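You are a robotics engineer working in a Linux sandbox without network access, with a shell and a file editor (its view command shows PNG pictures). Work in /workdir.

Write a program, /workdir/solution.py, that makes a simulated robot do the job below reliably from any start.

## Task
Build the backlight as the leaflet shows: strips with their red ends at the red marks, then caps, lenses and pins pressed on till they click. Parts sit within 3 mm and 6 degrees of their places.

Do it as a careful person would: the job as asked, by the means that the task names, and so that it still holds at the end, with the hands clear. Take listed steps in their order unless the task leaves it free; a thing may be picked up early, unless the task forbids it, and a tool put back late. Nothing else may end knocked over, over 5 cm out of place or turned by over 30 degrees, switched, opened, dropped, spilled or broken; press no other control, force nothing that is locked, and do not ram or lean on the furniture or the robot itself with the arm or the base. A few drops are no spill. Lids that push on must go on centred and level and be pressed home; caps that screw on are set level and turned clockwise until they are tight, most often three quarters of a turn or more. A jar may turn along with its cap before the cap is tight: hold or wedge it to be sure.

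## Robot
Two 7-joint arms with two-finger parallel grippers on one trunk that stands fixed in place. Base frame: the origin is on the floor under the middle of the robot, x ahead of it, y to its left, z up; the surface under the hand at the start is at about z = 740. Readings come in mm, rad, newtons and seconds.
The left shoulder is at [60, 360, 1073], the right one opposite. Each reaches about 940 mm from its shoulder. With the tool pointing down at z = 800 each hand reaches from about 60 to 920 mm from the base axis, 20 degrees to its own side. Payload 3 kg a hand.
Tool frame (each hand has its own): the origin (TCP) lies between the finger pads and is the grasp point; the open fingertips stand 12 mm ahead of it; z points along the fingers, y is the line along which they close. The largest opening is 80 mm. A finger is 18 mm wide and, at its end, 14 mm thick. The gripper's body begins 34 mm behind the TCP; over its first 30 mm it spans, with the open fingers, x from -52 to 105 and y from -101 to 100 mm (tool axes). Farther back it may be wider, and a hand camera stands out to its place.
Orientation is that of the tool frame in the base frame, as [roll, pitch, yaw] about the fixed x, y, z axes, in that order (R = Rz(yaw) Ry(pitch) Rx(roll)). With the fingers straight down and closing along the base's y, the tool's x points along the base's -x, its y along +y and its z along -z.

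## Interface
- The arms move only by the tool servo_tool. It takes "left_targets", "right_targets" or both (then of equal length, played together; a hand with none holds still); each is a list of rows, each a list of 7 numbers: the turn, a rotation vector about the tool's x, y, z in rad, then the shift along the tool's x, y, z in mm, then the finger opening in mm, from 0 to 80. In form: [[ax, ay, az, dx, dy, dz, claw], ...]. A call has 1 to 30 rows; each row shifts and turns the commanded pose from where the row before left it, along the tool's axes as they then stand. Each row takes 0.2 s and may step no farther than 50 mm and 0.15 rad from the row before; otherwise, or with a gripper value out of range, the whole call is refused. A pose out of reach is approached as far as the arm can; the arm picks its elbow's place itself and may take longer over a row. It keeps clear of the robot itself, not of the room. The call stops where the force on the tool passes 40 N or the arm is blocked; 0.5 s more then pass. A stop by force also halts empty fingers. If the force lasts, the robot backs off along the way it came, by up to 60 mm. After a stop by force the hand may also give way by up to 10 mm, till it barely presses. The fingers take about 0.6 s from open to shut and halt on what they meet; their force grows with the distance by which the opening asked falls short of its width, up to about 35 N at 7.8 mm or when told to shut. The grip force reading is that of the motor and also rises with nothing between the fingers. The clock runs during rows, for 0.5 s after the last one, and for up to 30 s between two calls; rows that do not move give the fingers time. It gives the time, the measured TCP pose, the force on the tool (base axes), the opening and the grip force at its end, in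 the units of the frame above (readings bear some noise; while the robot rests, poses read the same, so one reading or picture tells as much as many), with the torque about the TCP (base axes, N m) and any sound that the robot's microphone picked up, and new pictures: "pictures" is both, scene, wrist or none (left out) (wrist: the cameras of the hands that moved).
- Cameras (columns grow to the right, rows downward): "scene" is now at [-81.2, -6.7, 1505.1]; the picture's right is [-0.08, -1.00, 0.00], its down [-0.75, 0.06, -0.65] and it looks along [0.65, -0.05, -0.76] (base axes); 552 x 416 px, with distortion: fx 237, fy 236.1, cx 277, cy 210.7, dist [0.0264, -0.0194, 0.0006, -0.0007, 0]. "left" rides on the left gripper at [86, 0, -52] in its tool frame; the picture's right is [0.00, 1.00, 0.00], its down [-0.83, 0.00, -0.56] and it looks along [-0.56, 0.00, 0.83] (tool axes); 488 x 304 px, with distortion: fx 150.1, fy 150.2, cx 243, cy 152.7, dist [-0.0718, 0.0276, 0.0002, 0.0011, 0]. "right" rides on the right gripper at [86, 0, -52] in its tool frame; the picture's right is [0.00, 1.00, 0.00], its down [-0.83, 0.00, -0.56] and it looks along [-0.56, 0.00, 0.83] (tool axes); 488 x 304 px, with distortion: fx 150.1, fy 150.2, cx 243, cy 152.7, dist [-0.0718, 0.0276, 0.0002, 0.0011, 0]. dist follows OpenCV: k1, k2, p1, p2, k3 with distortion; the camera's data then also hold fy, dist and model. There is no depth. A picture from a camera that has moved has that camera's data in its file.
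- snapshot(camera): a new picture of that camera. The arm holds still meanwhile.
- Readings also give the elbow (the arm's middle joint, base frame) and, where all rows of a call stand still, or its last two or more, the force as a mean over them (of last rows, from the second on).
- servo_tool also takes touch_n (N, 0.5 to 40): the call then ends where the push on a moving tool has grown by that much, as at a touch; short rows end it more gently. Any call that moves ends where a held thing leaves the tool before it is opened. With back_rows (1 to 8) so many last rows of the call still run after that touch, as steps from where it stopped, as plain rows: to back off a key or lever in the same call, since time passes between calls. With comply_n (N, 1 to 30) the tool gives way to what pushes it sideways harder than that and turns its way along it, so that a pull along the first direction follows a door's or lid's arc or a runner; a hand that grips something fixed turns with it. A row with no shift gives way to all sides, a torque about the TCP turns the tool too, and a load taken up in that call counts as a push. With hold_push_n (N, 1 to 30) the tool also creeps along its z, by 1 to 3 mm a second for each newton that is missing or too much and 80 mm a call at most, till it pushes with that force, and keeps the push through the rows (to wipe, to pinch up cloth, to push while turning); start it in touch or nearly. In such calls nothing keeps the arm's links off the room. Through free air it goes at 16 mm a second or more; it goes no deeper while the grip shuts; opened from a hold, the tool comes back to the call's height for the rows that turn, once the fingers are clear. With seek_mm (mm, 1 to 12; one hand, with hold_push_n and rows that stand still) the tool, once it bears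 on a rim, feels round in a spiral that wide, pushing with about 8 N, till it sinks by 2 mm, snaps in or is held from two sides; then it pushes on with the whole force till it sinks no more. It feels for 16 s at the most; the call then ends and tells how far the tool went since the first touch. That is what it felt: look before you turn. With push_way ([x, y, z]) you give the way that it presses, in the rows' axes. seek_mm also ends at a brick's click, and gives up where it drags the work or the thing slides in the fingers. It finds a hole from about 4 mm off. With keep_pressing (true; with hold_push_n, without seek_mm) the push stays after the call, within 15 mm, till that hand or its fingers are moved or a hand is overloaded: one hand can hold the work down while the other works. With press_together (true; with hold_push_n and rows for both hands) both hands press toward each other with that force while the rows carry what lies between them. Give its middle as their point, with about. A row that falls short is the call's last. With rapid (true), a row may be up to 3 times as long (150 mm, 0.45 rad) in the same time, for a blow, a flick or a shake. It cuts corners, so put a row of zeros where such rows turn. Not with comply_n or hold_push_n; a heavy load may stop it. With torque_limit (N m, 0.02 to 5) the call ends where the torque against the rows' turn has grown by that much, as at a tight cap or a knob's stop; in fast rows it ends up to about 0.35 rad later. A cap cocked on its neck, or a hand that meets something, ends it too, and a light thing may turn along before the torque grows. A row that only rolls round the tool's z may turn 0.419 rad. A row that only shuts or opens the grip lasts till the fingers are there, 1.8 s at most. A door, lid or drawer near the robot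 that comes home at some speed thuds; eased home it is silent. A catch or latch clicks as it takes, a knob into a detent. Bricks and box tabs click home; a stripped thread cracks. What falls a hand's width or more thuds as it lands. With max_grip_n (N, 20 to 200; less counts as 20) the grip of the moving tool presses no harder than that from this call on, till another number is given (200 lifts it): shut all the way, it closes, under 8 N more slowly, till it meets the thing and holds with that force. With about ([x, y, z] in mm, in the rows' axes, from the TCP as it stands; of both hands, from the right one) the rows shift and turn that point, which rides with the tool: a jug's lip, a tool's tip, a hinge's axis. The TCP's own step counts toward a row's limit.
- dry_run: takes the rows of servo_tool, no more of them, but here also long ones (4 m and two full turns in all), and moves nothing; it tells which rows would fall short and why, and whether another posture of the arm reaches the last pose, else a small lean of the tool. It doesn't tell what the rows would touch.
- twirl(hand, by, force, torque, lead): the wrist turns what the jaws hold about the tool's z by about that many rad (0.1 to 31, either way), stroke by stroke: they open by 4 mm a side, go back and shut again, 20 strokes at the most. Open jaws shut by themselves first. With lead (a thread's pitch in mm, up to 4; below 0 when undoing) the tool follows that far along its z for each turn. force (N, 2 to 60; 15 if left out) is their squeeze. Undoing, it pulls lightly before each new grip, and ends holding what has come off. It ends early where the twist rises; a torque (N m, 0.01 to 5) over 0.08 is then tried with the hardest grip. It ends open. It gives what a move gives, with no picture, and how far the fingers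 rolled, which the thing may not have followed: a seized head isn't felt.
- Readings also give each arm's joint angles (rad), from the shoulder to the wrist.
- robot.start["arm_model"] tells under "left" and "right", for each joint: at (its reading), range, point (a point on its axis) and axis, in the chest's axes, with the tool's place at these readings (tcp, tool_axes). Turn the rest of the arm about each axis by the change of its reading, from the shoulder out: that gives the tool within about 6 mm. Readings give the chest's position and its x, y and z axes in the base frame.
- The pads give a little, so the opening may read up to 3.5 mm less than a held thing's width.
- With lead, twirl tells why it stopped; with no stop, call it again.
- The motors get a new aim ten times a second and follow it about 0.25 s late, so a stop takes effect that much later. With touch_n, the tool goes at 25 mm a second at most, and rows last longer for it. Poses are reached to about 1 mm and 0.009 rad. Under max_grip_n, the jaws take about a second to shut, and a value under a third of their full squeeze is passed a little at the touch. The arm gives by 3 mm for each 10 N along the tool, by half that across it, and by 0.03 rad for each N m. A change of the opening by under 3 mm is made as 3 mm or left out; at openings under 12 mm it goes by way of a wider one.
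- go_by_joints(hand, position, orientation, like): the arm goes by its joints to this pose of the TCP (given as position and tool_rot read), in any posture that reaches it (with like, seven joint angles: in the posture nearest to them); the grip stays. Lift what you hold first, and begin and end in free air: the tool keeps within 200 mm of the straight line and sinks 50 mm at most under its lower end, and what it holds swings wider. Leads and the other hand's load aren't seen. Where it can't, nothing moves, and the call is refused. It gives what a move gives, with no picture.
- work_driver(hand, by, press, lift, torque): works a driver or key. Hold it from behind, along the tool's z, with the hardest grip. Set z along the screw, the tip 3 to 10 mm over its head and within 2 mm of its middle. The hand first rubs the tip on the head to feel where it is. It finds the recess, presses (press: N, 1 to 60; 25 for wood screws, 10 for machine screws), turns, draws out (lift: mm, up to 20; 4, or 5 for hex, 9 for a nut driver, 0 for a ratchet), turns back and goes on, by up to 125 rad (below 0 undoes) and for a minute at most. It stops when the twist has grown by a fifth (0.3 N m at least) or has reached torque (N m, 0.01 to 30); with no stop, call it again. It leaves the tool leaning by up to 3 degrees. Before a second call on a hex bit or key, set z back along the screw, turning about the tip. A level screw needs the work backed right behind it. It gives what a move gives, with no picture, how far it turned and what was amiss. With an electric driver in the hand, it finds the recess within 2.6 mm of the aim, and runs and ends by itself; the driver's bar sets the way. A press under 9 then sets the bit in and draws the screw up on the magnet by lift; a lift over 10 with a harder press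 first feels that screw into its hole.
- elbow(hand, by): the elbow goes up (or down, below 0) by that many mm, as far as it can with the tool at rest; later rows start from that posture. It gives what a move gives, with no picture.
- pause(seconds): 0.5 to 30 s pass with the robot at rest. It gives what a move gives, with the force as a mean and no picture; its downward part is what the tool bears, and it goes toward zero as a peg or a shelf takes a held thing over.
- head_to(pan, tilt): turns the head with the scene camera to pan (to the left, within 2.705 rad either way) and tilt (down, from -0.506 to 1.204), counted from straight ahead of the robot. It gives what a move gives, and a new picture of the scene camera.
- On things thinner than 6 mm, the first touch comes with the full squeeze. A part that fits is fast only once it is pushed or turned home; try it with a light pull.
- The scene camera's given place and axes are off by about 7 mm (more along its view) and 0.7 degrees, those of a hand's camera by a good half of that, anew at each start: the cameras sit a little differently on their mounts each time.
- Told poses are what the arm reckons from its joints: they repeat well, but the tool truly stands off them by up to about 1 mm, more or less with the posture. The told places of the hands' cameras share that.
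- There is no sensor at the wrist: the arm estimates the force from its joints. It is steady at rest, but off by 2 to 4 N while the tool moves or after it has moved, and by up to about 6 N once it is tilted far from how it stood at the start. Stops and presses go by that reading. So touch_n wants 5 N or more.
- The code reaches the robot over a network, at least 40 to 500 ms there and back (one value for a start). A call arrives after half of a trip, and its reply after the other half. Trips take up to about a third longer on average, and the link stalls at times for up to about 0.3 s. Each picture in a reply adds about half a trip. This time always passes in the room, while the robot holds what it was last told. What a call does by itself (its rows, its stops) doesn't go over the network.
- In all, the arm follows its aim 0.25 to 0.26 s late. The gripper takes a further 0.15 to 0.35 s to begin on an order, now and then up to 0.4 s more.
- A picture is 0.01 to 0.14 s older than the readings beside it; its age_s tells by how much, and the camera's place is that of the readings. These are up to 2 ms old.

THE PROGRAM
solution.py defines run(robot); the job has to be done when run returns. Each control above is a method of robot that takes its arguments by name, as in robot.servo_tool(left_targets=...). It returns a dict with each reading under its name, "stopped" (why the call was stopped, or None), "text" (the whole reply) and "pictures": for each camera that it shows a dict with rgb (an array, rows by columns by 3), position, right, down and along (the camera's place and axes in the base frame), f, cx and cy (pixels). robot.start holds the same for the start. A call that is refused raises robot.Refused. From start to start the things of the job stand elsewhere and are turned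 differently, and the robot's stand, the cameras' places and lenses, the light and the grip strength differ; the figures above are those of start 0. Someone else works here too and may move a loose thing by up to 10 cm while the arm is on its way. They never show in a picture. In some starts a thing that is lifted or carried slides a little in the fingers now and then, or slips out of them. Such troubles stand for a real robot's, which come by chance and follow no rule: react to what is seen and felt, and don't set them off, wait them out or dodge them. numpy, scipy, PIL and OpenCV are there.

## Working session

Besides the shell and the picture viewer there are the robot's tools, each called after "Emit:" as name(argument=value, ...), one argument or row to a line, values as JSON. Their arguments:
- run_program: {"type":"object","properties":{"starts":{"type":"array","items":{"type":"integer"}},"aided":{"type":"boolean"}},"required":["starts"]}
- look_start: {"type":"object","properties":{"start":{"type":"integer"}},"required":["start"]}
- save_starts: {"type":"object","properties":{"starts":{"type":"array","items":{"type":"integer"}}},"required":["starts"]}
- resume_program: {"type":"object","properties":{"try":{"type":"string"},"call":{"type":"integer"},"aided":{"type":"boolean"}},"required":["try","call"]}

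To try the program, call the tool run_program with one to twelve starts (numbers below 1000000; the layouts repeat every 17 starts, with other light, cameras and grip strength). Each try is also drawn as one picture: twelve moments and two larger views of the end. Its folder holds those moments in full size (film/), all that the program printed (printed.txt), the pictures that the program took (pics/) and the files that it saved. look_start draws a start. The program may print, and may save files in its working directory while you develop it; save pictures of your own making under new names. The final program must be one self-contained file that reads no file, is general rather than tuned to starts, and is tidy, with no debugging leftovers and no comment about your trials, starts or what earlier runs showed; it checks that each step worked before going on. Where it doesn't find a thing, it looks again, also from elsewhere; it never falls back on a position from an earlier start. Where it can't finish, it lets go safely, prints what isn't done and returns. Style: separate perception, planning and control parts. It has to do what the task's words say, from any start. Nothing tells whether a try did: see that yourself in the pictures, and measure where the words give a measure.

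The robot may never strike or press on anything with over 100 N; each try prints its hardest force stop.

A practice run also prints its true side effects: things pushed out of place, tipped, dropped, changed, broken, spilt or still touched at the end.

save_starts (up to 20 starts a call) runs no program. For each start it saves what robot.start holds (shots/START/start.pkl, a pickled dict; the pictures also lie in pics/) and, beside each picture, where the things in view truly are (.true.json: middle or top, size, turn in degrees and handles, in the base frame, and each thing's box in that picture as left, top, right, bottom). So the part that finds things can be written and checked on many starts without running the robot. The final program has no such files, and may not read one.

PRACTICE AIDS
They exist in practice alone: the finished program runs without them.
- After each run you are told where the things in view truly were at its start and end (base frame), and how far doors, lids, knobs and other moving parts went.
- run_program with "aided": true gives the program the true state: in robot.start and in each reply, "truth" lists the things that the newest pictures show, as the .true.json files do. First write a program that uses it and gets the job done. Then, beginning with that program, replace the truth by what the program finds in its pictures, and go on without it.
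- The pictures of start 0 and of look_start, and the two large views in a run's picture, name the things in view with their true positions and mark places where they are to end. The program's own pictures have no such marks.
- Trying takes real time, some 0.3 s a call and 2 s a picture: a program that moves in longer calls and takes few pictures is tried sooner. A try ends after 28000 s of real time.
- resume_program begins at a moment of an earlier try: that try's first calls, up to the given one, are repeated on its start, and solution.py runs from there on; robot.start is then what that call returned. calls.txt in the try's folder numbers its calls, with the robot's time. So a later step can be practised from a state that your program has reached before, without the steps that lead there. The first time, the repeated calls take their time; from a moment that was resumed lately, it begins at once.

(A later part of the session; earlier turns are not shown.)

```bash
cd /workdir; cat src/e_job.py
```

```text
# =============================================================================
# The job
# =============================================================================

class Job:
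    """Works through the leaflet's steps; after a setback it takes stock and goes on."""

    STAGES = (None, CAP, LENS, PIN)
    PATIENCE = 11
    HOVER = 22.0
    CLOSE_LOOK = 125.0

    def __init__(self, robot):
        self.scene = Scene()
        self.arms = {side: Arm(robot, side) for side in ("left", "right")}
        self.surveys = 0
        self.attempts = []

    def build(self):
        if self.persevere(self.get_ready, lambda: all(arm.optics.calibrated for arm in self.arms.values())):
            all(self.finish_stage(kind) for kind in self.STAGES)

    def persevere(self, step, done, limit=PATIENCE):
        """Repeats a step until done() holds, taking stock after each setback; returns whether it came to hold."""
        setbacks, upset = 0, False
        for _ in range(3 * limit):
            if done() or setbacks > limit:
                break
            try:
                if upset:
                    self.take_stock()
                upset = False
                step()
            except TROUBLES as setback:
                print(f"Trying again: {setback}.")
                setbacks, upset = setbacks + 1, True
                self.get_clear()
        return done()

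    def finish_stage(self, kind):
        for _ in range(3):
            while self.scene.open_seats(kind):
                count = len(self.scene.open_seats(kind))
                if not self.persevere(lambda: self.advance(kind), lambda: len(self.scene.open_seats(kind)) < count):
                    return False
            if self.confirm(kind):
                return True
        return False

    def advance(self, kind):
        """One pick, unless a hand is loaded already, and one put."""
        if not any(arm.load for arm in self.arms.values()):
            if kind:
                self.fetch_part(kind)
            else:
                self.fetch_strip()
        for arm in self.arms.values():
            if arm.load and not arm.load.transfer.seating:
                self.set_down(arm)
            elif arm.load and arm.load.part:
                self.seat_part(arm)
            elif arm.load:
                self.lay_strip(arm)

    # Getting about

    def plan(self, without=None):
        return Planner(self.scene, self.arms, without)

    def way(self, arm, goal):
        """A route to the goal, with the other arm out of the way."""
        for other in self.arms.values():
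            if other is not arm:
                self.park(other)
        return self.route(arm, goal)

    def route(self, arm, goal):
        load = arm.load_points
        if arm.load and not arm.load.part:
            load = np.vstack([load, load + 15 * UP])
        route = goal and self.plan().route(arm.side, goal, load)
        if not route:
            raise Setback(f"the {arm.side} arm finds no way")
        return route

    def park(self, arm):
        parking = self.plan().parking(arm.side)
        if np.linalg.norm(arm.pose.position - parking.position) > 20:
            arm.travel(self.route(arm, parking))

    def look_at(self, arm, point, distance=CLOSE_LOOK, slant=0.0, yaws=Planner.YAWS):
        _, pose = self.plan().look(arm.side, point, distance, slant, yaws)
        return arm.look(self.way(arm, pose))

    def nearest_arm(self, point):
        plan = self.plan()
        return min(self.arms.values(), key=lambda arm: plan.look(arm.side, point, self.CLOSE_LOOK)[0]
                   + apart(point, arm.reach.shoulder) / 100)

    def get_clear(self):
        """Lifts the hands out of the work."""
        for arm in self.arms.values():
            with contextlib.suppress(Setback):
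                if arm.pose.position[2] < self.scene.table + 120:
                    arm.rise(45)
                    arm.move(arm.reach.within(arm.pose, 640), rest=1)

    def wind_up(self):
        """Lets go of what is still held, clears the hands and tells what isn't done."""
        for step in (self.let_go, self.park):
            for arm in self.arms.values():
                try:
                    step(arm)
                except TROUBLES as setback:
                    print(f"While clearing up: {setback}.")
                    self.get_clear()
        undone = [str(seat) for seat in self.scene.seats if not seat.filled]
        print("Not done: " + ", ".join(undone) if undone else "The backlight is built.")

    def let_go(self, arm):
        """Puts a load back where it came from."""
        if arm.load:
            transfer = arm.load.transfer
            arm.travel(self.way(arm, transfer.pick.raised(self.HOVER)))
            arm.lower(transfer.pick, beyond=1)
            arm.release(transfer.opening)

    # Taking stock

    def overlook(self, arm):
        return [arm.look(self.way(arm, pose), claw=None if arm.load else 30)
                for pose in self.plan().stations(arm.side, self.surveys)]

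    def take_stock(self):
        """Surveys the whole table, each time from other places; returns each arm's views."""
        views = {}
        for side, arm in self.arms.items():
            views[side] = self.overlook(arm)
            if not arm.optics.calibrated:
                balance_colours(views[side], self.scene.table)
        self.surveys += 1
        self.scene.survey(views["left"] + views["right"])
        if "chassis" not in self.scene.furniture:
            raise Setback("the chassis is not in sight")
        return views

    def get_ready(self):
        """Finds everything, feels for the table's height and calibrates the hand cameras on the chassis."""
        views = self.take_stock()
        self.feel_table(self.arms["right"])
        for side in ("right", "left"):
            arm = self.arms[side]
            views[side] += [arm.look(self.way(arm, pose), claw=50) for pose in self.plan().calibration_looks(side)]
            chassis = calibrate(views[side], Frame.level((*self.scene.chassis.origin[:2], self.scene.table),
                                                         self.scene.chassis.yaw))
            if chassis is None:
                raise Setback(f"the {side} camera's views of the chassis don't agree")
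        self.scene.survey(views["left"] + views["right"])

    def feel_table(self, arm):
        touch = self.plan().probe(arm.side)
        arm.travel(self.way(arm, touch and touch.raised(25)), claw=13)
        height = arm.lower(touch, beyond=15, pace=2)
        arm.rise(30)
        if abs(height) > 14:
            raise Setback("the table is not where it was expected")
        self.scene.table += height

    def track_chassis(self, view):
        """The chassis' frame, from a view that shows much of it."""
        chassis = self.scene.track_chassis(view, 18)
        if chassis is None:
            raise Setback("the chassis is not where it was")
        return chassis

    def hover(self, arm, pose):
        """Goes to a pose over the chassis; returns the view from there and the chassis' frame as this arm sees it."""
        view = arm.look(self.way(arm, pose))
        chassis = self.scene.track_chassis(view)
        if chassis is None:
            chassis = self.track_chassis(self.look_at(arm, self.scene.chassis.origin, 200))
            view = arm.look(self.way(arm, pose))
        return view, chassis

    def confirm(self, kind):
        """Looks over the seats of one kind; those that two views show to be empty count as open again."""
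        seats = [seat for seat in self.scene.seats if seat.kind is kind]
        unseen, suspects = list(seats), []

        def look():
            again = unseen[0] in suspects
            point = self.scene.chassis(unseen[0].point * (1 if again else (0.8, 0.5, 1)))
            view = self.look_at(self.nearest_arm(point), point, 160 if again else 200)
            self.track_chassis(view)
            for seat in [seat for seat in unseen if apart(self.scene.chassis(seat.point), view.camera.origin) < 170]:
                filled = self.scene.shows_filled(view, seat)
                if filled or filled is not None and seat in suspects:
                    seat.filled = bool(filled)
                    unseen.remove(seat)
                elif filled is not None:
                    suspects.append(seat)

        self.persevere(look, lambda: not unseen, 3)
        return all(seat.filled for seat in seats)

    def tried(self, point):
        return sum(apart(point, other) < 15 for other in self.attempts)

    # Strips

    def choose_strip(self):
        """The strip to take next, with the way to take it; what lies on top or over the chassis goes first."""
        def rank(strip):
            in_the_way = self.scene.over_chassis(strip(np.vstack(STRIP_PIECES))).any()
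            return (self.tried(strip.origin) + 3 * self.scene.buried(strip) - 2 * in_the_way,
                    apart(strip.origin, self.scene.chassis.origin))

        for strip in sorted(self.scene.strips, key=rank):
            transfer = self.plan(strip).strip_transfer(strip)
            if transfer:
                return strip, transfer
        raise Setback("no strip that can be taken is in sight")

    def fetch_strip(self):
        strip, transfer = self.choose_strip()
        self.attempts.append(strip.origin)
        arm = self.arms[transfer.side]
        view = arm.look(self.way(arm, transfer.pick.raised(30)), claw=transfer.opening)
        seen = fit_strip([view], strip, (3, 3, 1, 0.02, 0.01, 0.02))
        if seen is None:
            raise Setback("a strip is not where it was")
        transfer.pick = self.plan().laying(arm.side, transfer.hold, seen)
        arm.take(None, transfer)
        self.scene.forget(strip)

    def aim_strip(self, arm, view, place):
        """The pose that brings the strip in the hand, as a view shows it, to a place."""
        hold = strip_in_hand(view, arm.load.hold)
        if hold is None:
            self.let_go(arm)
            raise Setback("the strip has shifted in the hand")
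        arm.load.hold = hold
        return self.plan().laying(arm.side, hold, place)

    def lay_strip(self, arm):
        width = arm.load.transfer.width
        _, choice = self.plan().rib(arm.side, arm.load.hold, width)
        if choice is None:
            self.let_go(arm)
            raise Setback("no rib can be reached with the strip")
        seat, put = choice
        view, chassis = self.hover(arm, put.raised(50))
        view = arm.look([self.aim_strip(arm, view, chassis @ Frame(seat.point)).raised(20)])
        chassis = self.scene.track_chassis(view) or chassis
        put = self.aim_strip(arm, view, chassis @ Frame(seat.point))
        if arm.feel_in(put, ON_STUDS) is None:
            raise Setback("the strip did not go over its studs")
        arm.ease_off()
        arm.release(width + 6)
        view = self.look_at(arm, self.scene.chassis(seat.point), 170)
        seat.filled = True
        self.track_chassis(view)
        if not self.scene.shows_filled(view, seat):
            seat.filled = False
            raise Setback("the strip does not lie flat on its rib")

    # Caps, lenses and pins

    def choose_part(self, kind):
        """The most promising part; from afar a lens and a pin may be taken for each other."""
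        def doubt(part):
            return (self.tried(part.centre) + 1.5 * (part.kind is not kind) + 0.5 * (not part.upright)
                    + self.scene.over_chassis(part.centre) + 2 * (part.quality < 0.7))

        parts = [part for part in self.scene.parts if part.kind is kind
                 or CAP not in (kind, part.kind) and not self.tried(part.centre)]
        if not parts:
            raise Setback(f"no loose {kind.name} is in sight")
        return min(parts, key=lambda part: (doubt(part), apart(part.centre, self.scene.chassis.origin)))

    def examine(self, views, part):
        """Replaces a part in the scene by what these close views show."""
        self.scene.forget(part)
        ground = self.scene.ground()
        views = [view for view in views if view.overlooks(part, ground)] or views
        sightings = self.scene.identify(views, part, 6)
        best, latest = max(sighting.part.quality for sighting in sightings), sightings[-1].part.quality
        sightings = [sighting for sighting in sightings if sighting.part.quality > max(0.35, best / 2)]
        doubtful = len(sightings) < len(views) and best < 0.8 and not self.scene.over_chassis(part.centre)
        gone = (latest < 0.1 and views[-1].sees(part.centre + ring(6, 0, 6)).all()
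                and not self.scene.over_chassis(part.centre, 30))
        if not sightings or doubtful or gone:
            raise Setback(f"a {part.kind.name} is not where it was")
        part = self.scene.settle(sightings, ground)
        self.scene.parts.append(part)
        return part

    def inspect(self, arm, part):
        """Looks closely at a part and its neighbours; returns the part, or None if it is gone, and the views."""
        views = [self.look_at(arm, part.centre)]
        if self.scene.over_chassis(part.centre, 25):
            self.scene.track_chassis(views[0])
        self.scene.review(views[0], part.centre, 50)
        near = [other for other in self.scene.parts
                if (other.kind is CAP) == (part.kind is CAP) and apart(other.centre, part.centre) < 30]
        if not near:
            return None, views
        part = min(near, key=lambda other: apart(other.centre, part.centre))
        if not (part.upright or part.inverted) or self.scene.over_chassis(part.centre):
            yaws = part.yaw + (np.pi / 2 if part.kind is PIN else 0) + vec(0, -20, 20, 180, 160, 200) * DEG
            plan = self.plan()
            pose = (plan.look(arm.side, part.centre, 110, 30 * DEG, yaws)[1]
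                    or plan.look(arm.side, part.centre, 110, 30 * DEG)[1])
            if pose:
                views.append(arm.look(self.way(arm, pose)))
                part = self.examine(views, part)
        return part, views

    def fetch_part(self, kind):
        part = self.choose_part(kind)
        self.attempts.append(part.centre)
        part, views = self.inspect(self.nearest_arm(part.centre), part)
        for _ in range(3):
            if part is None or part.kind is not kind or self.press_home(part):
                return
            transfer = self.plan(part).part_transfer(part)
            if transfer is None:
                self.draw_out(part)
                return
            arm, planned = self.arms[transfer.side], part
            if views[0].optics is not arm.optics:
                views = [self.look_at(arm, part.centre)]
            hover = arm.look(self.way(arm, transfer.pick.raised(self.HOVER)), claw=transfer.opening)
            part = self.examine(views + [hover], part)
            if (part.kind is kind and np.linalg.norm(part.centre - planned.centre) < 2
                    and part.frame.axis @ planned.frame.axis > np.cos(8 * DEG)):
                break
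            views.append(hover)
        else:
            raise Setback(f"the views of a {kind.name} don't agree")
        transfer.pick = transfer.pick.moved(part.centre - planned.centre)
        arm.take(part, transfer)
        self.scene.forget(part)
        if self.scene.over_chassis(part.centre):
            self.lift_out(arm, self.scene.chassis_in(hover))
        self.attempts = [point for point in self.attempts if apart(point, part.centre) > 15]

    def lift_out(self, arm, chassis):
        """Lifts a part out of the chassis, which is light; puts it back if the chassis comes along."""
        part, transfer = arm.load.part, arm.load.transfer
        if part.kind is PIN and not self.scene.ground().clears(part.frame([SPIKE_TIP]), 1, 0):
            arm.move(arm.pose.moved(-4 * heading(part.yaw)), pace=4)
        now = self.scene.chassis_in(arm.look([arm.pose.raised(self.HOVER)]))
        if chassis and not (now and np.linalg.norm(now.origin - chassis.origin) < 5):
            arm.lower(transfer.pick)
            arm.release(transfer.opening)
            raise Setback(f"the chassis came along with a {part.kind.name}")

    def draw_out(self, part):
        """Moves a part that the fingers can't get round."""
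        choice = self.plan(part).drag(part)
        if choice is None:
            raise Setback(f"a {part.kind.name} can't be taken")
        side, start, end = choice
        arm = self.arms[side]
        arm.travel(self.way(arm, start.raised(self.HOVER)), claw=0)
        arm.drag(start, end)
        part.centre = part.centre + 0.7 * (end.position - start.position)

    def press_home(self, part):
        """Presses a part that was left standing on its seat; returns whether it is home now."""
        seat = self.scene.seat_under(part)
        if seat is None:
            return False
        arm = self.nearest_arm(part.centre)
        put = self.plan(part).over_seat(arm.side, seat)
        _, chassis = self.hover(arm, put and put.raised(self.HOVER + 10))
        arm.clicked = False
        seat.filled = self.press_from_above(arm, part.kind, chassis(seat.point))
        if seat.filled:
            self.scene.forget(part)
        return seat.filled

    def seat_part(self, arm):
        part, grip, transfer = arm.load.part, arm.load.hold.origin, arm.load.transfer
        _, choice = self.plan().seat(arm.side, part.kind, grip, transfer.put_lean)
        if choice is None:
            transfer.seating = False
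            raise Setback(f"no seat can be reached with the {part.kind.name}")
        seat, put = choice
        transfer.seating = False
        place = self.scene.locate(*self.hover(arm, put.raised(self.HOVER)), seat)
        if place is None:
            raise Setback(f"the seat of the {seat} is covered")
        put = arm.feel_in(Pose.placing(grip, place, put.yaw, put.lean), ON_SEAT[part.kind])
        if put is None:
            raise Setback(f"the {part.kind.name} did not go onto its seat")
        arm.press(ON_SEAT[part.kind].push, put.raised(-0.8))
        arm.ease_off()
        centre = arm.tool(grip) - arm.height_over(put) * UP
        arm.release(transfer.width + 8)
        seat.filled = arm.clicked or self.press_from_above(arm, part.kind, centre)
        if not seat.filled:
            raise Setback(f"the {part.kind.name} did not click")

    def press_from_above(self, arm, kind, centre):
        """Presses a part home with the fingertips, which stay apart for a pin's spike; returns whether it is home."""
        home = self.plan().pressing(arm.side, centre + kind.half_height * UP)
        arm.travel([home.raised(self.HOVER)], claw=8.5 if kind is PIN else 0)
        arm.lower(home)
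        arm.press(45, home.raised(-3))
        all_the_way = arm.force[2] > 35 and abs(arm.height_over(home)) < 0.6
        arm.ease_off()
        arm.rise(30)
        if all_the_way and not arm.clicked:
            print(f"No click was heard, but the {kind.name} sits at its full depth.")
        return arm.clicked or all_the_way

    def set_down(self, arm):
        """Puts a part down in its new attitude, on a place that a look has shown to be free."""
        part, transfer = arm.load.part, arm.load.transfer
        _, choice = self.plan().place(arm.side, part, arm.load.hold, transfer.put_lean)
        if choice is None:
            self.let_go(arm)
            raise Setback(f"there is no place for the {part.kind.name}")
        place, put = choice
        view = self.look_at(arm, place)
        self.scene.review(view, place, 50)
        in_holder = place[2] > self.scene.table + 1
        seen = find_hole(view, place) if in_holder else place
        if seen is None or not (in_holder or is_table(view.colours(place + ring(15, 0))).mean() > 0.7):
            raise Setback(f"the place for the {part.kind.name} is not free")
        put = put.moved(seen - place)
        arm.travel(self.way(arm, put.raised(self.HOVER)))
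        if not in_holder:
            arm.lower(put, beyond=0.5)
        elif arm.feel_in(put, IN_HOLDER) is None:
            self.let_go(arm)
            raise Setback("the pin did not go into the holder")
        placed = Part.at(part.kind, arm.tool @ arm.load.hold)
        placed.centre = seen + placed.clearance * UP
        arm.release(transfer.width + 12)
        self.scene.parts.append(placed)
        self.scene.half_turned = placed if part.inverted and not placed.inverted else None


def run(robot):
    job = Job(robot)
    try:
        job.build()
    except Exception as error:
        print(f"Giving up: {error!r}.")
    job.wind_up()
```

```bash
cd /workdir; cat src/d_arm.py
```

```text
# =============================================================================
# Control
# =============================================================================

class Setback(Exception):
    """A step did not work; the job takes stock and tries again."""


# A picture that can't be made sense of counts as a setback, too.
TROUBLES = (Setback, ValueError, LookupError, cv2.error)


@dataclass(frozen=True)
class Fitting:
    """How a load is felt into its place, in tries that lie stride apart.

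    It has to come down within slack of where it is aimed.  It has found the
    way in once force has sunk it to entry above the place, or by give below
    a touch close to that.  push then presses it home.
    """
    entry: float
    force: float
    stride: float
    slack: float = np.inf
    give: float = np.inf
    push: float = 0.0


ON_STUDS = Fitting(2.0, 9, 0.9)
IN_HOLDER = Fitting(3.3, 5, 1.4)
ON_SEAT = {CAP: Fitting(3.0, 13, 1.2, push=27), LENS: Fitting(2.2, 13, 1.2, slack=0.7, push=27),
           PIN: Fitting(4.8, 14, 1.2, give=0.45, push=21)}


@dataclass
class Load:
    """What a hand holds: a strip (part None) or a part, with its frame in the tool's."""
    part: Part
    hold: Frame
    transfer: Transfer

    @property
    def points(self):
        return self.hold(np.vstack(self.part.kind.pieces if self.part else STRIP_PIECES))


class Arm:
    """One arm: turns routes of poses into rows and keeps its latest readings."""

    LONGEST_ROW = 47.0
    WIDEST_TURN = 0.14
    SETTLING_ROWS = 3
    PRESS_STEP, GIVE_SIDEWAYS, OUTWARD_CREEP = 2.0, 0.08, 0.08
    SEARCH = ((0, 0), (1, 0), (-1, 0), (0, 1), (0, -1), (2, 0), (-2, 0), (1, 1), (-1, -1), (1, -1), (-1, 1))

    def __init__(self, robot, side):
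        self.robot, self.side = robot, side
        self.optics, self.reach = Optics(), Reach(robot.start, side)
        self.reading = robot.start
        self.claw = min(self.opening, 80.0)
        self.load = None
        self.clicked = False
        self._start_afresh()

    @property
    def tool(self):
        turn = Rotation.from_euler("xyz", self.reading[f"{self.side}_tool_rot"])
        return Frame(self.reading[f"{self.side}_position"], turn.as_matrix())

    @property
    def opening(self):
        return float(self.reading[f"{self.side}_opening"])

    @property
    def force(self):
        return vec(*self.reading[f"{self.side}_contact_force"])

    @property
    def stands(self):
        """Where the tool is, as against where it was sent."""
        return Pose.near(self.tool, self.pose.yaw)

    @property
    def load_points(self):
        return self.load.points if self.load else np.zeros((0, 3))

    def _start_afresh(self):
        """After a stop, the next rows start from where the tool stands."""
        self.aim = self.tool
        roll = self.reach.mirror * self.reading[f"{self.side}_joint angles"][6]
        self.pose = Pose.near(self.aim, self.reach.outward(self.aim.origin) + roll)

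    def _order(self, control, **arguments):
        try:
            self.reading = control(**arguments)
        except self.robot.Refused as refusal:
            self._start_afresh()
            raise Setback(f"an order to the {self.side} arm was refused: {refusal}") from refusal

    def move(self, *route, claw=None, pace=LONGEST_ROW, rest=0, pictures=None, **options):
        """Follows the route and then rests for some rows; returns why it stopped, or None."""
        self.claw = self.claw if claw is None else float(np.clip(claw, 0, 80))
        steps, here = [], self.pose
        for goal in route:
            if not np.allclose([*goal.position, goal.yaw, goal.lean], [*here.position, here.yaw, here.lean],
                               rtol=0, atol=1e-4):
                steps += here.steps_to(goal, pace, self.WIDEST_TURN)
                here = goal
        steps += [None] * max(rest, not steps)
        for first in range(0, len(steps), 30):
            rows = []
            for pose in steps[first:first + 30]:
                row = Frame() if pose is None else self.aim.inverse() @ pose.frame
                rows.append([*Rotation.from_matrix(row.axes).as_rotvec().tolist(), *row.origin.tolist(), self.claw])
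                if pose is not None:
                    self.aim, self.pose = pose.frame, pose
            if pictures and first + 30 >= len(steps):
                options["pictures"] = pictures
            self._order(self.robot.servo_tool, **{f"{self.side}_targets": rows}, **options)
            stopped = self.reading["stopped"] or ("out of reach" if "out of reach" in self.reading["text"] else None)
            heard = str(self.reading.get("heard"))
            self.clicked = (self.clicked or "snap" in heard or "click" in heard) and "pop" not in heard
            if stopped:
                self._start_afresh()
            if self.load and self.opening < 3:
                self.load = None
                raise Setback(f"the {self.side} hand lost its load")
            if stopped:
                return stopped
        return None

    def travel(self, route, **options):
        """Follows a route through free air and makes sure that the tool has arrived."""
        for _ in range(3):
            if len(route) > 1 and self.reach.swivel(self.tool, self.reading[f"{self.side}_elbow"]) > 25 * DEG:
                self._order(self.robot.elbow, hand=self.side, by=300)
            stopped = self.move(*route, rest=self.SETTLING_ROWS, **options)
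            if stopped and stopped != "out of reach":
                raise Setback(f"the {self.side} arm stopped on its way: {stopped}")
            miss = route[-1].frame.inverse() @ self.tool
            if np.linalg.norm(miss.origin) < 2.5 and Rotation.from_matrix(miss.axes).magnitude() < 0.025:
                return
            if np.linalg.norm(miss.origin) > 25:
                break
            self.move(rest=self.SETTLING_ROWS)
            self._start_afresh()
            route = route[-1:]
        raise Setback(f"the {self.side} arm did not arrive")

    def look(self, route, **options):
        """Follows a route and returns the hand camera's view from its end."""
        self.travel(route, pictures="wrist", **options)
        pictures = self.reading["pictures"]
        if self.side not in pictures:
            pictures = self.robot.snapshot(camera=self.side)["pictures"]
        return View(pictures[self.side], self.optics, self.tool, self.opening, self.load_points)

    def rise(self, height):
        """Goes straight up, out of any touch."""
        self.move(self.pose.raised(height), pace=20, rest=self.SETTLING_ROWS)
        self._start_afresh()

    def lower(self, goal, beyond=0.0, pace=4.0):
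        """Goes down to the goal, or that far beyond it, unless it touches first.

        The way is corrected by what the tool now stands off its aim, and ends
        in a straight descent.  Returns how far above the goal the tool ends.
        """
        stands = self.stands
        aim = Pose(goal.position + self.pose.position - stands.position,
                   goal.yaw + self.pose.yaw - stands.yaw, goal.lean + self.pose.lean - stands.lean)
        above = aim.raised(0.7 * max(0.0, self.pose.position[2] - aim.position[2]))
        stopped = self.move(above, aim.raised(-beyond), pace=pace, rest=1, touch_n=6)
        # The force reading drifts while the tool moves, so an early stop is tried once more.
        if stopped and self.height_over(goal) > 3:
            self.move(self.pose.raised(-self.height_over(goal) - beyond), pace=0.75 * pace, rest=1, touch_n=6)
        return self.height_over(goal)

    def height_over(self, pose):
        return self.tool.origin[2] - pose.position[2]

    def take(self, part, transfer):
        """From above the pick, goes down and shuts the fingers on a part or a strip."""
        if self.lower(transfer.pick, transfer.spare) > 2:
            raise Setback("the fingers met something on their way down")
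        hold = Frame(self.tool.inverse()(transfer.pick.position) * (1, 0, 1)) @ transfer.hold
        self.move(claw=0, rest=2)
        if not (transfer.width - 4.5 if transfer.seating else 3) < self.opening < transfer.width + 1:
            self.release(transfer.opening)
            raise Setback("the fingers did not find what was seen")
        self.load = Load(part, hold, transfer)

    def release(self, opening):
        self.load = None
        self.move(claw=opening, rest=1)
        self.rise(30)

    def press(self, force, floor):
        """From a touch, presses straight down until it clicks, the push has that force or the tool is at floor.

        The arm tends outward as it presses, so it is held back and gives way to what it feels from the side.
        """
        inward = -self.OUTWARD_CREEP * heading(self.reach.outward(self.pose.position))
        for _ in range(14):
            if self.clicked or self.force[2] >= force or self.height_over(floor) < 0:
                return
            aside = self.GIVE_SIDEWAYS * self.force * (1, 1, 0)
            if self.move(self.pose.moved(self.PRESS_STEP * (inward - UP) + aside)):
                return

    def ease_off(self):
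        """Takes back the push."""
        self.move(self.stands, pace=8, rest=1)

    def drag(self, start, end):
        """From above start, sets the fingertips on a part and draws it along."""
        self.lower(start, beyond=4)
        self.move(self.pose.moved(end.position - start.position), pace=4, rest=1, hold_push_n=6)
        self.rise(30)

    def land(self, goal, slack):
        """Lowers the load onto the goal, and once more if it comes down too far aside; returns what lower does."""
        height = self.lower(goal, beyond=1)
        miss = (self.tool.origin - goal.position) * (1, 1, 0)
        if self.clicked or np.linalg.norm(miss) < slack:
            return height
        self.rise(6)
        return self.lower(goal.moved(-0.6 * miss), beyond=1)

    def feel_in(self, put, fitting):
        """Sets the load down at put and round about it; returns the pose at which it went in, or None."""
        self.clicked = False
        for x, y in self.SEARCH:
            goal = put.moved(fitting.stride * rotation(0, 0, put.yaw) @ vec(x, y, 0))
            touch = min(self.land(goal, fitting.slack), fitting.entry + 2)
            sunk = goal.raised(max(fitting.entry, touch - fitting.give))
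            self.press(fitting.force, sunk)
            if self.clicked or self.height_over(sunk) < 0:
                return goal
            self.ease_off()
            self.rise(6)
        return None
```

```bash
cd /workdir; cat src/a_geometry.py
```

```text
"""Builds the backlight: three strips, six caps, nine lenses and two pins.

The file has five parts: geometry and the parts' drawings, perception,
planning, control, and the job itself.  Lengths are in mm, angles in rad.
"""
import contextlib
import copy
import functools
import itertools
from dataclasses import dataclass, field, replace

import cv2
import numpy as np
from numpy.lib.stride_tricks import sliding_window_view
from scipy.ndimage import gaussian_filter1d
from scipy.spatial.transform import Rotation

# =============================================================================
# Geometry
# =============================================================================

UP = np.array([0.0, 0.0, 1.0])
DEG = np.pi / 180


def vec(*values):
    return np.array(values, float)


def unit(vector):
    return vector / (np.linalg.norm(vector, axis=-1, keepdims=True) + 1e-12)


def wrap(angle):
    return (angle + np.pi) % (2 * np.pi) - np.pi


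def heading(yaw):
    return vec(np.cos(yaw), np.sin(yaw), 0)


def bearing(vector):
    return float(np.arctan2(vector[1], vector[0]))


def apart(a, b):
    """Distance between two points as seen from above."""
    return float(np.hypot(a[0] - b[0], a[1] - b[1]))


def rotation(*vector):
    return cv2.Rodrigues(vec(*vector))[0]


class Frame:
    """A rigid placement; calling it maps local points to the outer frame."""

    def __init__(self, origin=(0, 0, 0), axes=np.eye(3)):
        self.origin = np.array(origin, float)
        self.axes = np.array(axes, float)

    @classmethod
    def level(cls, origin, yaw):
        return cls(origin, rotation(0, 0, yaw))

    @classmethod
    def nudge(cls, values):
        """Three shifts followed by a rotation vector."""
        return cls(values[:3], rotation(*values[3:6]))

    def __call__(self, points):
        return np.asarray(points, float) @ self.axes.T + self.origin

    def __matmul__(self, other):
        return Frame(self(other.origin), self.axes @ other.axes)

    def inverse(self):
        return Frame(-self.axes.T @ self.origin, self.axes.T)

    @property
    def yaw(self):
        return bearing(self.axes[:, 0])

    @property
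    def axis(self):
        return self.axes[:, 2]


@dataclass(frozen=True)
class Pose:
    """A tool pose with a level closing line.

    yaw is the way the hand camera faces and is not wrapped, so that it also
    tells how far the wrist is wound.  With lean above 0 the fingers point
    ahead and the camera sinks.
    """
    position: np.ndarray
    yaw: float
    lean: float = 0.0

    @property
    def frame(self):
        axes = rotation(0, 0, self.yaw) @ rotation(0, np.pi - self.lean, 0)
        return Frame(self.position, axes)

    @classmethod
    def placing(cls, tool_point, target, yaw, lean=0.0):
        """The pose that brings a point of the tool to the target."""
        return cls(target - cls(np.zeros(3), yaw, lean).frame(tool_point), yaw, lean)

    @classmethod
    def near(cls, frame, yaw):
        """The pose nearest to a tool frame, wound about as far as yaw."""
        yaw += wrap(bearing(frame.axes[:, 1]) - np.pi / 2 - yaw)
        return cls(frame.origin, yaw, np.arctan2(frame.axis @ heading(yaw), -frame.axis[2]))

    def moved(self, shift):
        return replace(self, position=self.position + shift)

    def raised(self, height):
        return self.moved(height * UP)

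    def steps_to(self, goal, longest, widest):
        """Even steps along the straight way to the goal."""
        shift, turn, tip = goal.position - self.position, goal.yaw - self.yaw, goal.lean - self.lean
        count = int(np.ceil(max(np.linalg.norm(shift) / longest, np.hypot(turn, tip) / widest, 1)))
        return [Pose(self.position + share * shift, self.yaw + share * turn, self.lean + share * tip)
                for share in np.arange(1, count + 1) / count]


def ring(radius, height, count=32):
    angles = np.arange(count) * 2 * np.pi / count
    return np.stack([radius * np.cos(angles), radius * np.sin(angles), np.full(count, float(height))], -1)


def grid(xs, ys, z=0.0):
    """Points in rows of equal y."""
    return np.stack([*np.meshgrid(xs, ys), np.full((len(ys), len(xs)), float(z))], -1)


def block(xs, ys, top, bottom=0.0):
    """The corners of a box."""
    return np.array(list(itertools.product(xs, ys, (bottom, top))), float)


def slab(half, top, bottom=0.0):
    return block((-half[0], half[0]), (-half[1], half[1]), top, bottom)


def post(radius, top, bottom, x, y):
    return np.vstack([ring(radius, top, 12), ring(radius, bottom, 12)]) + (x, y, 0)


# =============================================================================
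# Drawings of the things
# =============================================================================

NOMINAL_TABLE = 740.0

# The chassis: origin under its middle, x away from the red marks.
CHASSIS_HALF = (171.8, 103.7)
WALL_HEIGHT = 19.3
WALL_THICKNESS = 3.0
FLOOR_HEIGHT = 3.5
RIB_ROWS = (-60.0, 0.0, 60.0)
RIB_HALF_WIDTH = 6.5
RIB_HEIGHT = 10.3
STUD_HEIGHT = 21.0
MARK_SPAN = (-165.2, -152.0)
MARK_HALF_WIDTH = 10.75
MARK_HEIGHT = 5.5
SOCKETS = ((-40.0, 30.0), (40.0, -30.0))
SOCKET_RADIUS = 7.75
SOCKET_BORE = 2.7
SOCKET_HEIGHT = 11.0
LAID_STRIP_HEIGHT = 13.0

# A strip: origin in the middle of its upper face, x away from the red end.
STRIP_HALF = (150.0, 10.0)
STRIP_THICKNESS = 2.0
STRIP_HOLES = (-118.0, 135.0)
HOLE_RADIUS = 2.3
DIODES = (-80.0, 0.0, 80.0)
DIODE_RADIUS = 2.5
DIODE_HEIGHT = 3.0
PLUG_SPAN = (-148.0, -136.0)
PLUG_HALF_WIDTH = 7.0
PLUG_HEIGHT = 6.7
PLUG = vec(sum(PLUG_SPAN) / 2, 0, PLUG_HEIGHT)

# What the parts are supplied on: origin under the middle, x along the longer side.
TRAY_HEIGHT = 12.0
HOLDER_HALF = (90.0, 62.5)
HOLDER_HOLES = ((-69.0, -25.0, TRAY_HEIGHT), (-69.0, 25.0, TRAY_HEIGHT))
HOLDER_BORE = 3.0
BOARD_HALF = (65.0, 35.0)
RACK_HALF = (100.0, 67.5)
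RACK_PLATE = 5.0
RACK_HEIGHT = 18.0
RACK_BAR = (84.0, 96.0)

# The leaflet: origin in the middle of its lower edge, x toward its back.
LEAFLET_HALF_WIDTH = 210.0
LEAFLET_HEIGHT = 265.0
LEAFLET_RAKE = 110.0
LEAFLET_DEPTH = 195.0

# Each thing as convex pieces.
CHASSIS_DETAILS = (
    [post(HOLE_RADIUS, STUD_HEIGHT, RIB_HEIGHT, x, y) for x in STRIP_HOLES for y in RIB_ROWS]
    + [post(SOCKET_RADIUS, SOCKET_HEIGHT, FLOOR_HEIGHT, x, y) for x, y in SOCKETS]
    + [block(MARK_SPAN, (y - MARK_HALF_WIDTH, y + MARK_HALF_WIDTH), MARK_HEIGHT, FLOOR_HEIGHT) for y in RIB_ROWS])
CHASSIS_PIECES = (
    [slab(CHASSIS_HALF, FLOOR_HEIGHT)]
    + [block((x * CHASSIS_HALF[0], x * (CHASSIS_HALF[0] - WALL_THICKNESS)), (-CHASSIS_HALF[1], CHASSIS_HALF[1]),
             WALL_HEIGHT + 1) for x in (-1, 1)]
    + [block((-CHASSIS_HALF[0], CHASSIS_HALF[0]), (y * CHASSIS_HALF[1], y * (CHASSIS_HALF[1] - WALL_THICKNESS)),
             WALL_HEIGHT + 1) for y in (-1, 1)]
    + [slab((STRIP_HALF[0], RIB_HALF_WIDTH), LAID_STRIP_HEIGHT - STRIP_THICKNESS) + (0, y, 0) for y in RIB_ROWS]
    + CHASSIS_DETAILS)
PLUG_PIECE = block(PLUG_SPAN, (-PLUG_HALF_WIDTH, PLUG_HALF_WIDTH), PLUG_HEIGHT)
DIODE_PIECE = post(DIODE_RADIUS + 1, DIODE_HEIGHT, 0, 0, 0)
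STRIP_PIECES = ([PLUG_PIECE] + [DIODE_PIECE + (x, 0, 0) for x in DIODES]
                + [block((x, x + 30), (-STRIP_HALF[1], STRIP_HALF[1]), 0, -STRIP_THICKNESS)
                   for x in np.arange(-STRIP_HALF[0], STRIP_HALF[0], 30)])
PIECES = {
    "chassis": CHASSIS_PIECES,
    "holder": [slab(HOLDER_HALF, TRAY_HEIGHT)],
    "board": [slab(BOARD_HALF, TRAY_HEIGHT)],
    "rack": [slab(RACK_HALF, RACK_PLATE)] + [block(x * vec(*RACK_BAR), (-RACK_HALF[1], RACK_HALF[1]), RACK_HEIGHT)
                                             for x in (-1, 1)],
    "leaflet": [block((share * LEAFLET_RAKE - 4, LEAFLET_DEPTH), (-LEAFLET_HALF_WIDTH - 4, LEAFLET_HALF_WIDTH + 4),
                      (share + 0.05) * LEAFLET_HEIGHT) for share in np.arange(0, 1, 0.05)],
}


@dataclass(frozen=True)
class Kind:
    """A small part, round about its z, with the origin in the middle of its drum.

    profile runs from the middle of the underside round to the middle of the
    top; each corner has its radius, its height and how light the face before it is.
    """
    name: str
    radius: float
    half_height: float
    profile: tuple
    colour: tuple
    brightness: tuple
    side_light: float

    @property
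    def pieces(self):
        corners = [ring(radius, height, 12) for radius, height, _ in self.profile]
        return [np.vstack(pair) for pair in zip(corners, corners[1:])]

    @property
    def drum(self):
        """The part's widest stretch, short of its rounded edges."""
        return np.vstack([ring(self.radius, side * (self.half_height - 1)) for side in (-1, 1)])

    def hoops(self):
        """Points round the part at each corner of its profile and at short steps in between."""
        corners = np.array(self.profile)[:, :2]
        return np.vstack([ring(*step, 72) for a, b in zip(corners, corners[1:])
                          for step in np.linspace(a, b, 2 + int(abs(b - a)[1] / 3))])


CAP = Kind("cap", 6.0, 5.5,
           ((0, 2.5, 0), (2.6, 2.5, 0.1), (2.6, -5.5, 0.25), (6, -5.5, 1), (6, 4.7, 1), (5.3, 5.5, 1), (0, 5.5, 1)),
           (0.24, 0.45, 1.0), (80, 230), 0.42)
LENS = Kind("lens", 9.0, 4.1,
            ((0, -1, 0), (4.3, -1, 0.62), (4.3, -4.1, 0.9), (8.9, -4.1, 1), (8.9, 2.5, 1), (7.7, 4.1, 1),
             (2.3, 4.1, 1), (0, 4.1, 0.64)),
            (0.92, 0.975, 1.0), (130, 270), 0.34)
PIN = Kind("pin", 6.5, 4.0,
           ((0, -10.5, 0), (1.5, -10.5, 1), (2.5, -9.3, 1), (2.5, -4, 0.85), (6.5, -4, 1), (6.5, 4, 1), (3.5, 4, 1),
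            (1, 16.7, 1), (0, 16.7, 1)),
           (1.0, 0.99, 0.88), (130, 270), 0.5)
DIODE_IN_LENS = vec(0, 0, DIODE_HEIGHT - LENS.half_height)
PEG_TIP = vec(0, 0, -10.5)
SPIKE_TIP = vec(0, 0, 16.7)


@dataclass(eq=False)
class Part:
    """A part whose axis has fallen from upright by tilt, toward yaw; quality is how well its picture was explained."""
    kind: Kind
    centre: np.ndarray
    yaw: float = 0.0
    tilt: float = 0.0
    quality: float = 1.0

    @classmethod
    def at(cls, kind, frame):
        return cls(kind, frame.origin, bearing(frame.axis), float(np.arccos(np.clip(frame.axis[2], -1, 1))))

    @property
    def frame(self):
        return Frame(self.centre, rotation(0, 0, self.yaw) @ rotation(0, self.tilt, 0))

    @property
    def upright(self):
        return self.tilt < 12 * DEG

    @property
    def inverted(self):
        return self.tilt > 168 * DEG

    @property
    def clearance(self):
        """How far the centre lies above the lowest edge of the drum."""
        return self.kind.radius * np.sin(self.tilt) + self.kind.half_height * abs(np.cos(self.tilt))


# The gripper, in the tool frame.
CAMERA = vec(86, 0, -52)
CAMERA_TILT = 34 * DEG
CAMERA_PROFILE = ((32, -62), (68, -62), (88, -49), (105, -63), (105, -90))
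FINGER_TIP = 12.0
FINGER_HALF_WIDTH = 9.0
FINGER_THICKNESS = 14.0


def finger_boxes(opening):
    """Lower and upper corners of the boxes that hold both fingers."""
    gap = opening / 2
    one = [((-FINGER_HALF_WIDTH, gap, -7), (FINGER_HALF_WIDTH, gap + FINGER_THICKNESS, FINGER_TIP)),
           ((-10, gap + 3, -16), (10, gap + 20, -4)),
           ((-11, gap + 5, -40), (11, gap + 27, -14))]
    other = [((a[0], -b[1], a[2]), (b[0], -a[1], b[2])) for a, b in one]
    return np.array(one + other, float)


PALM_BOX = np.array([(-32, -102, -100), (32, 102, -35)], float)
```

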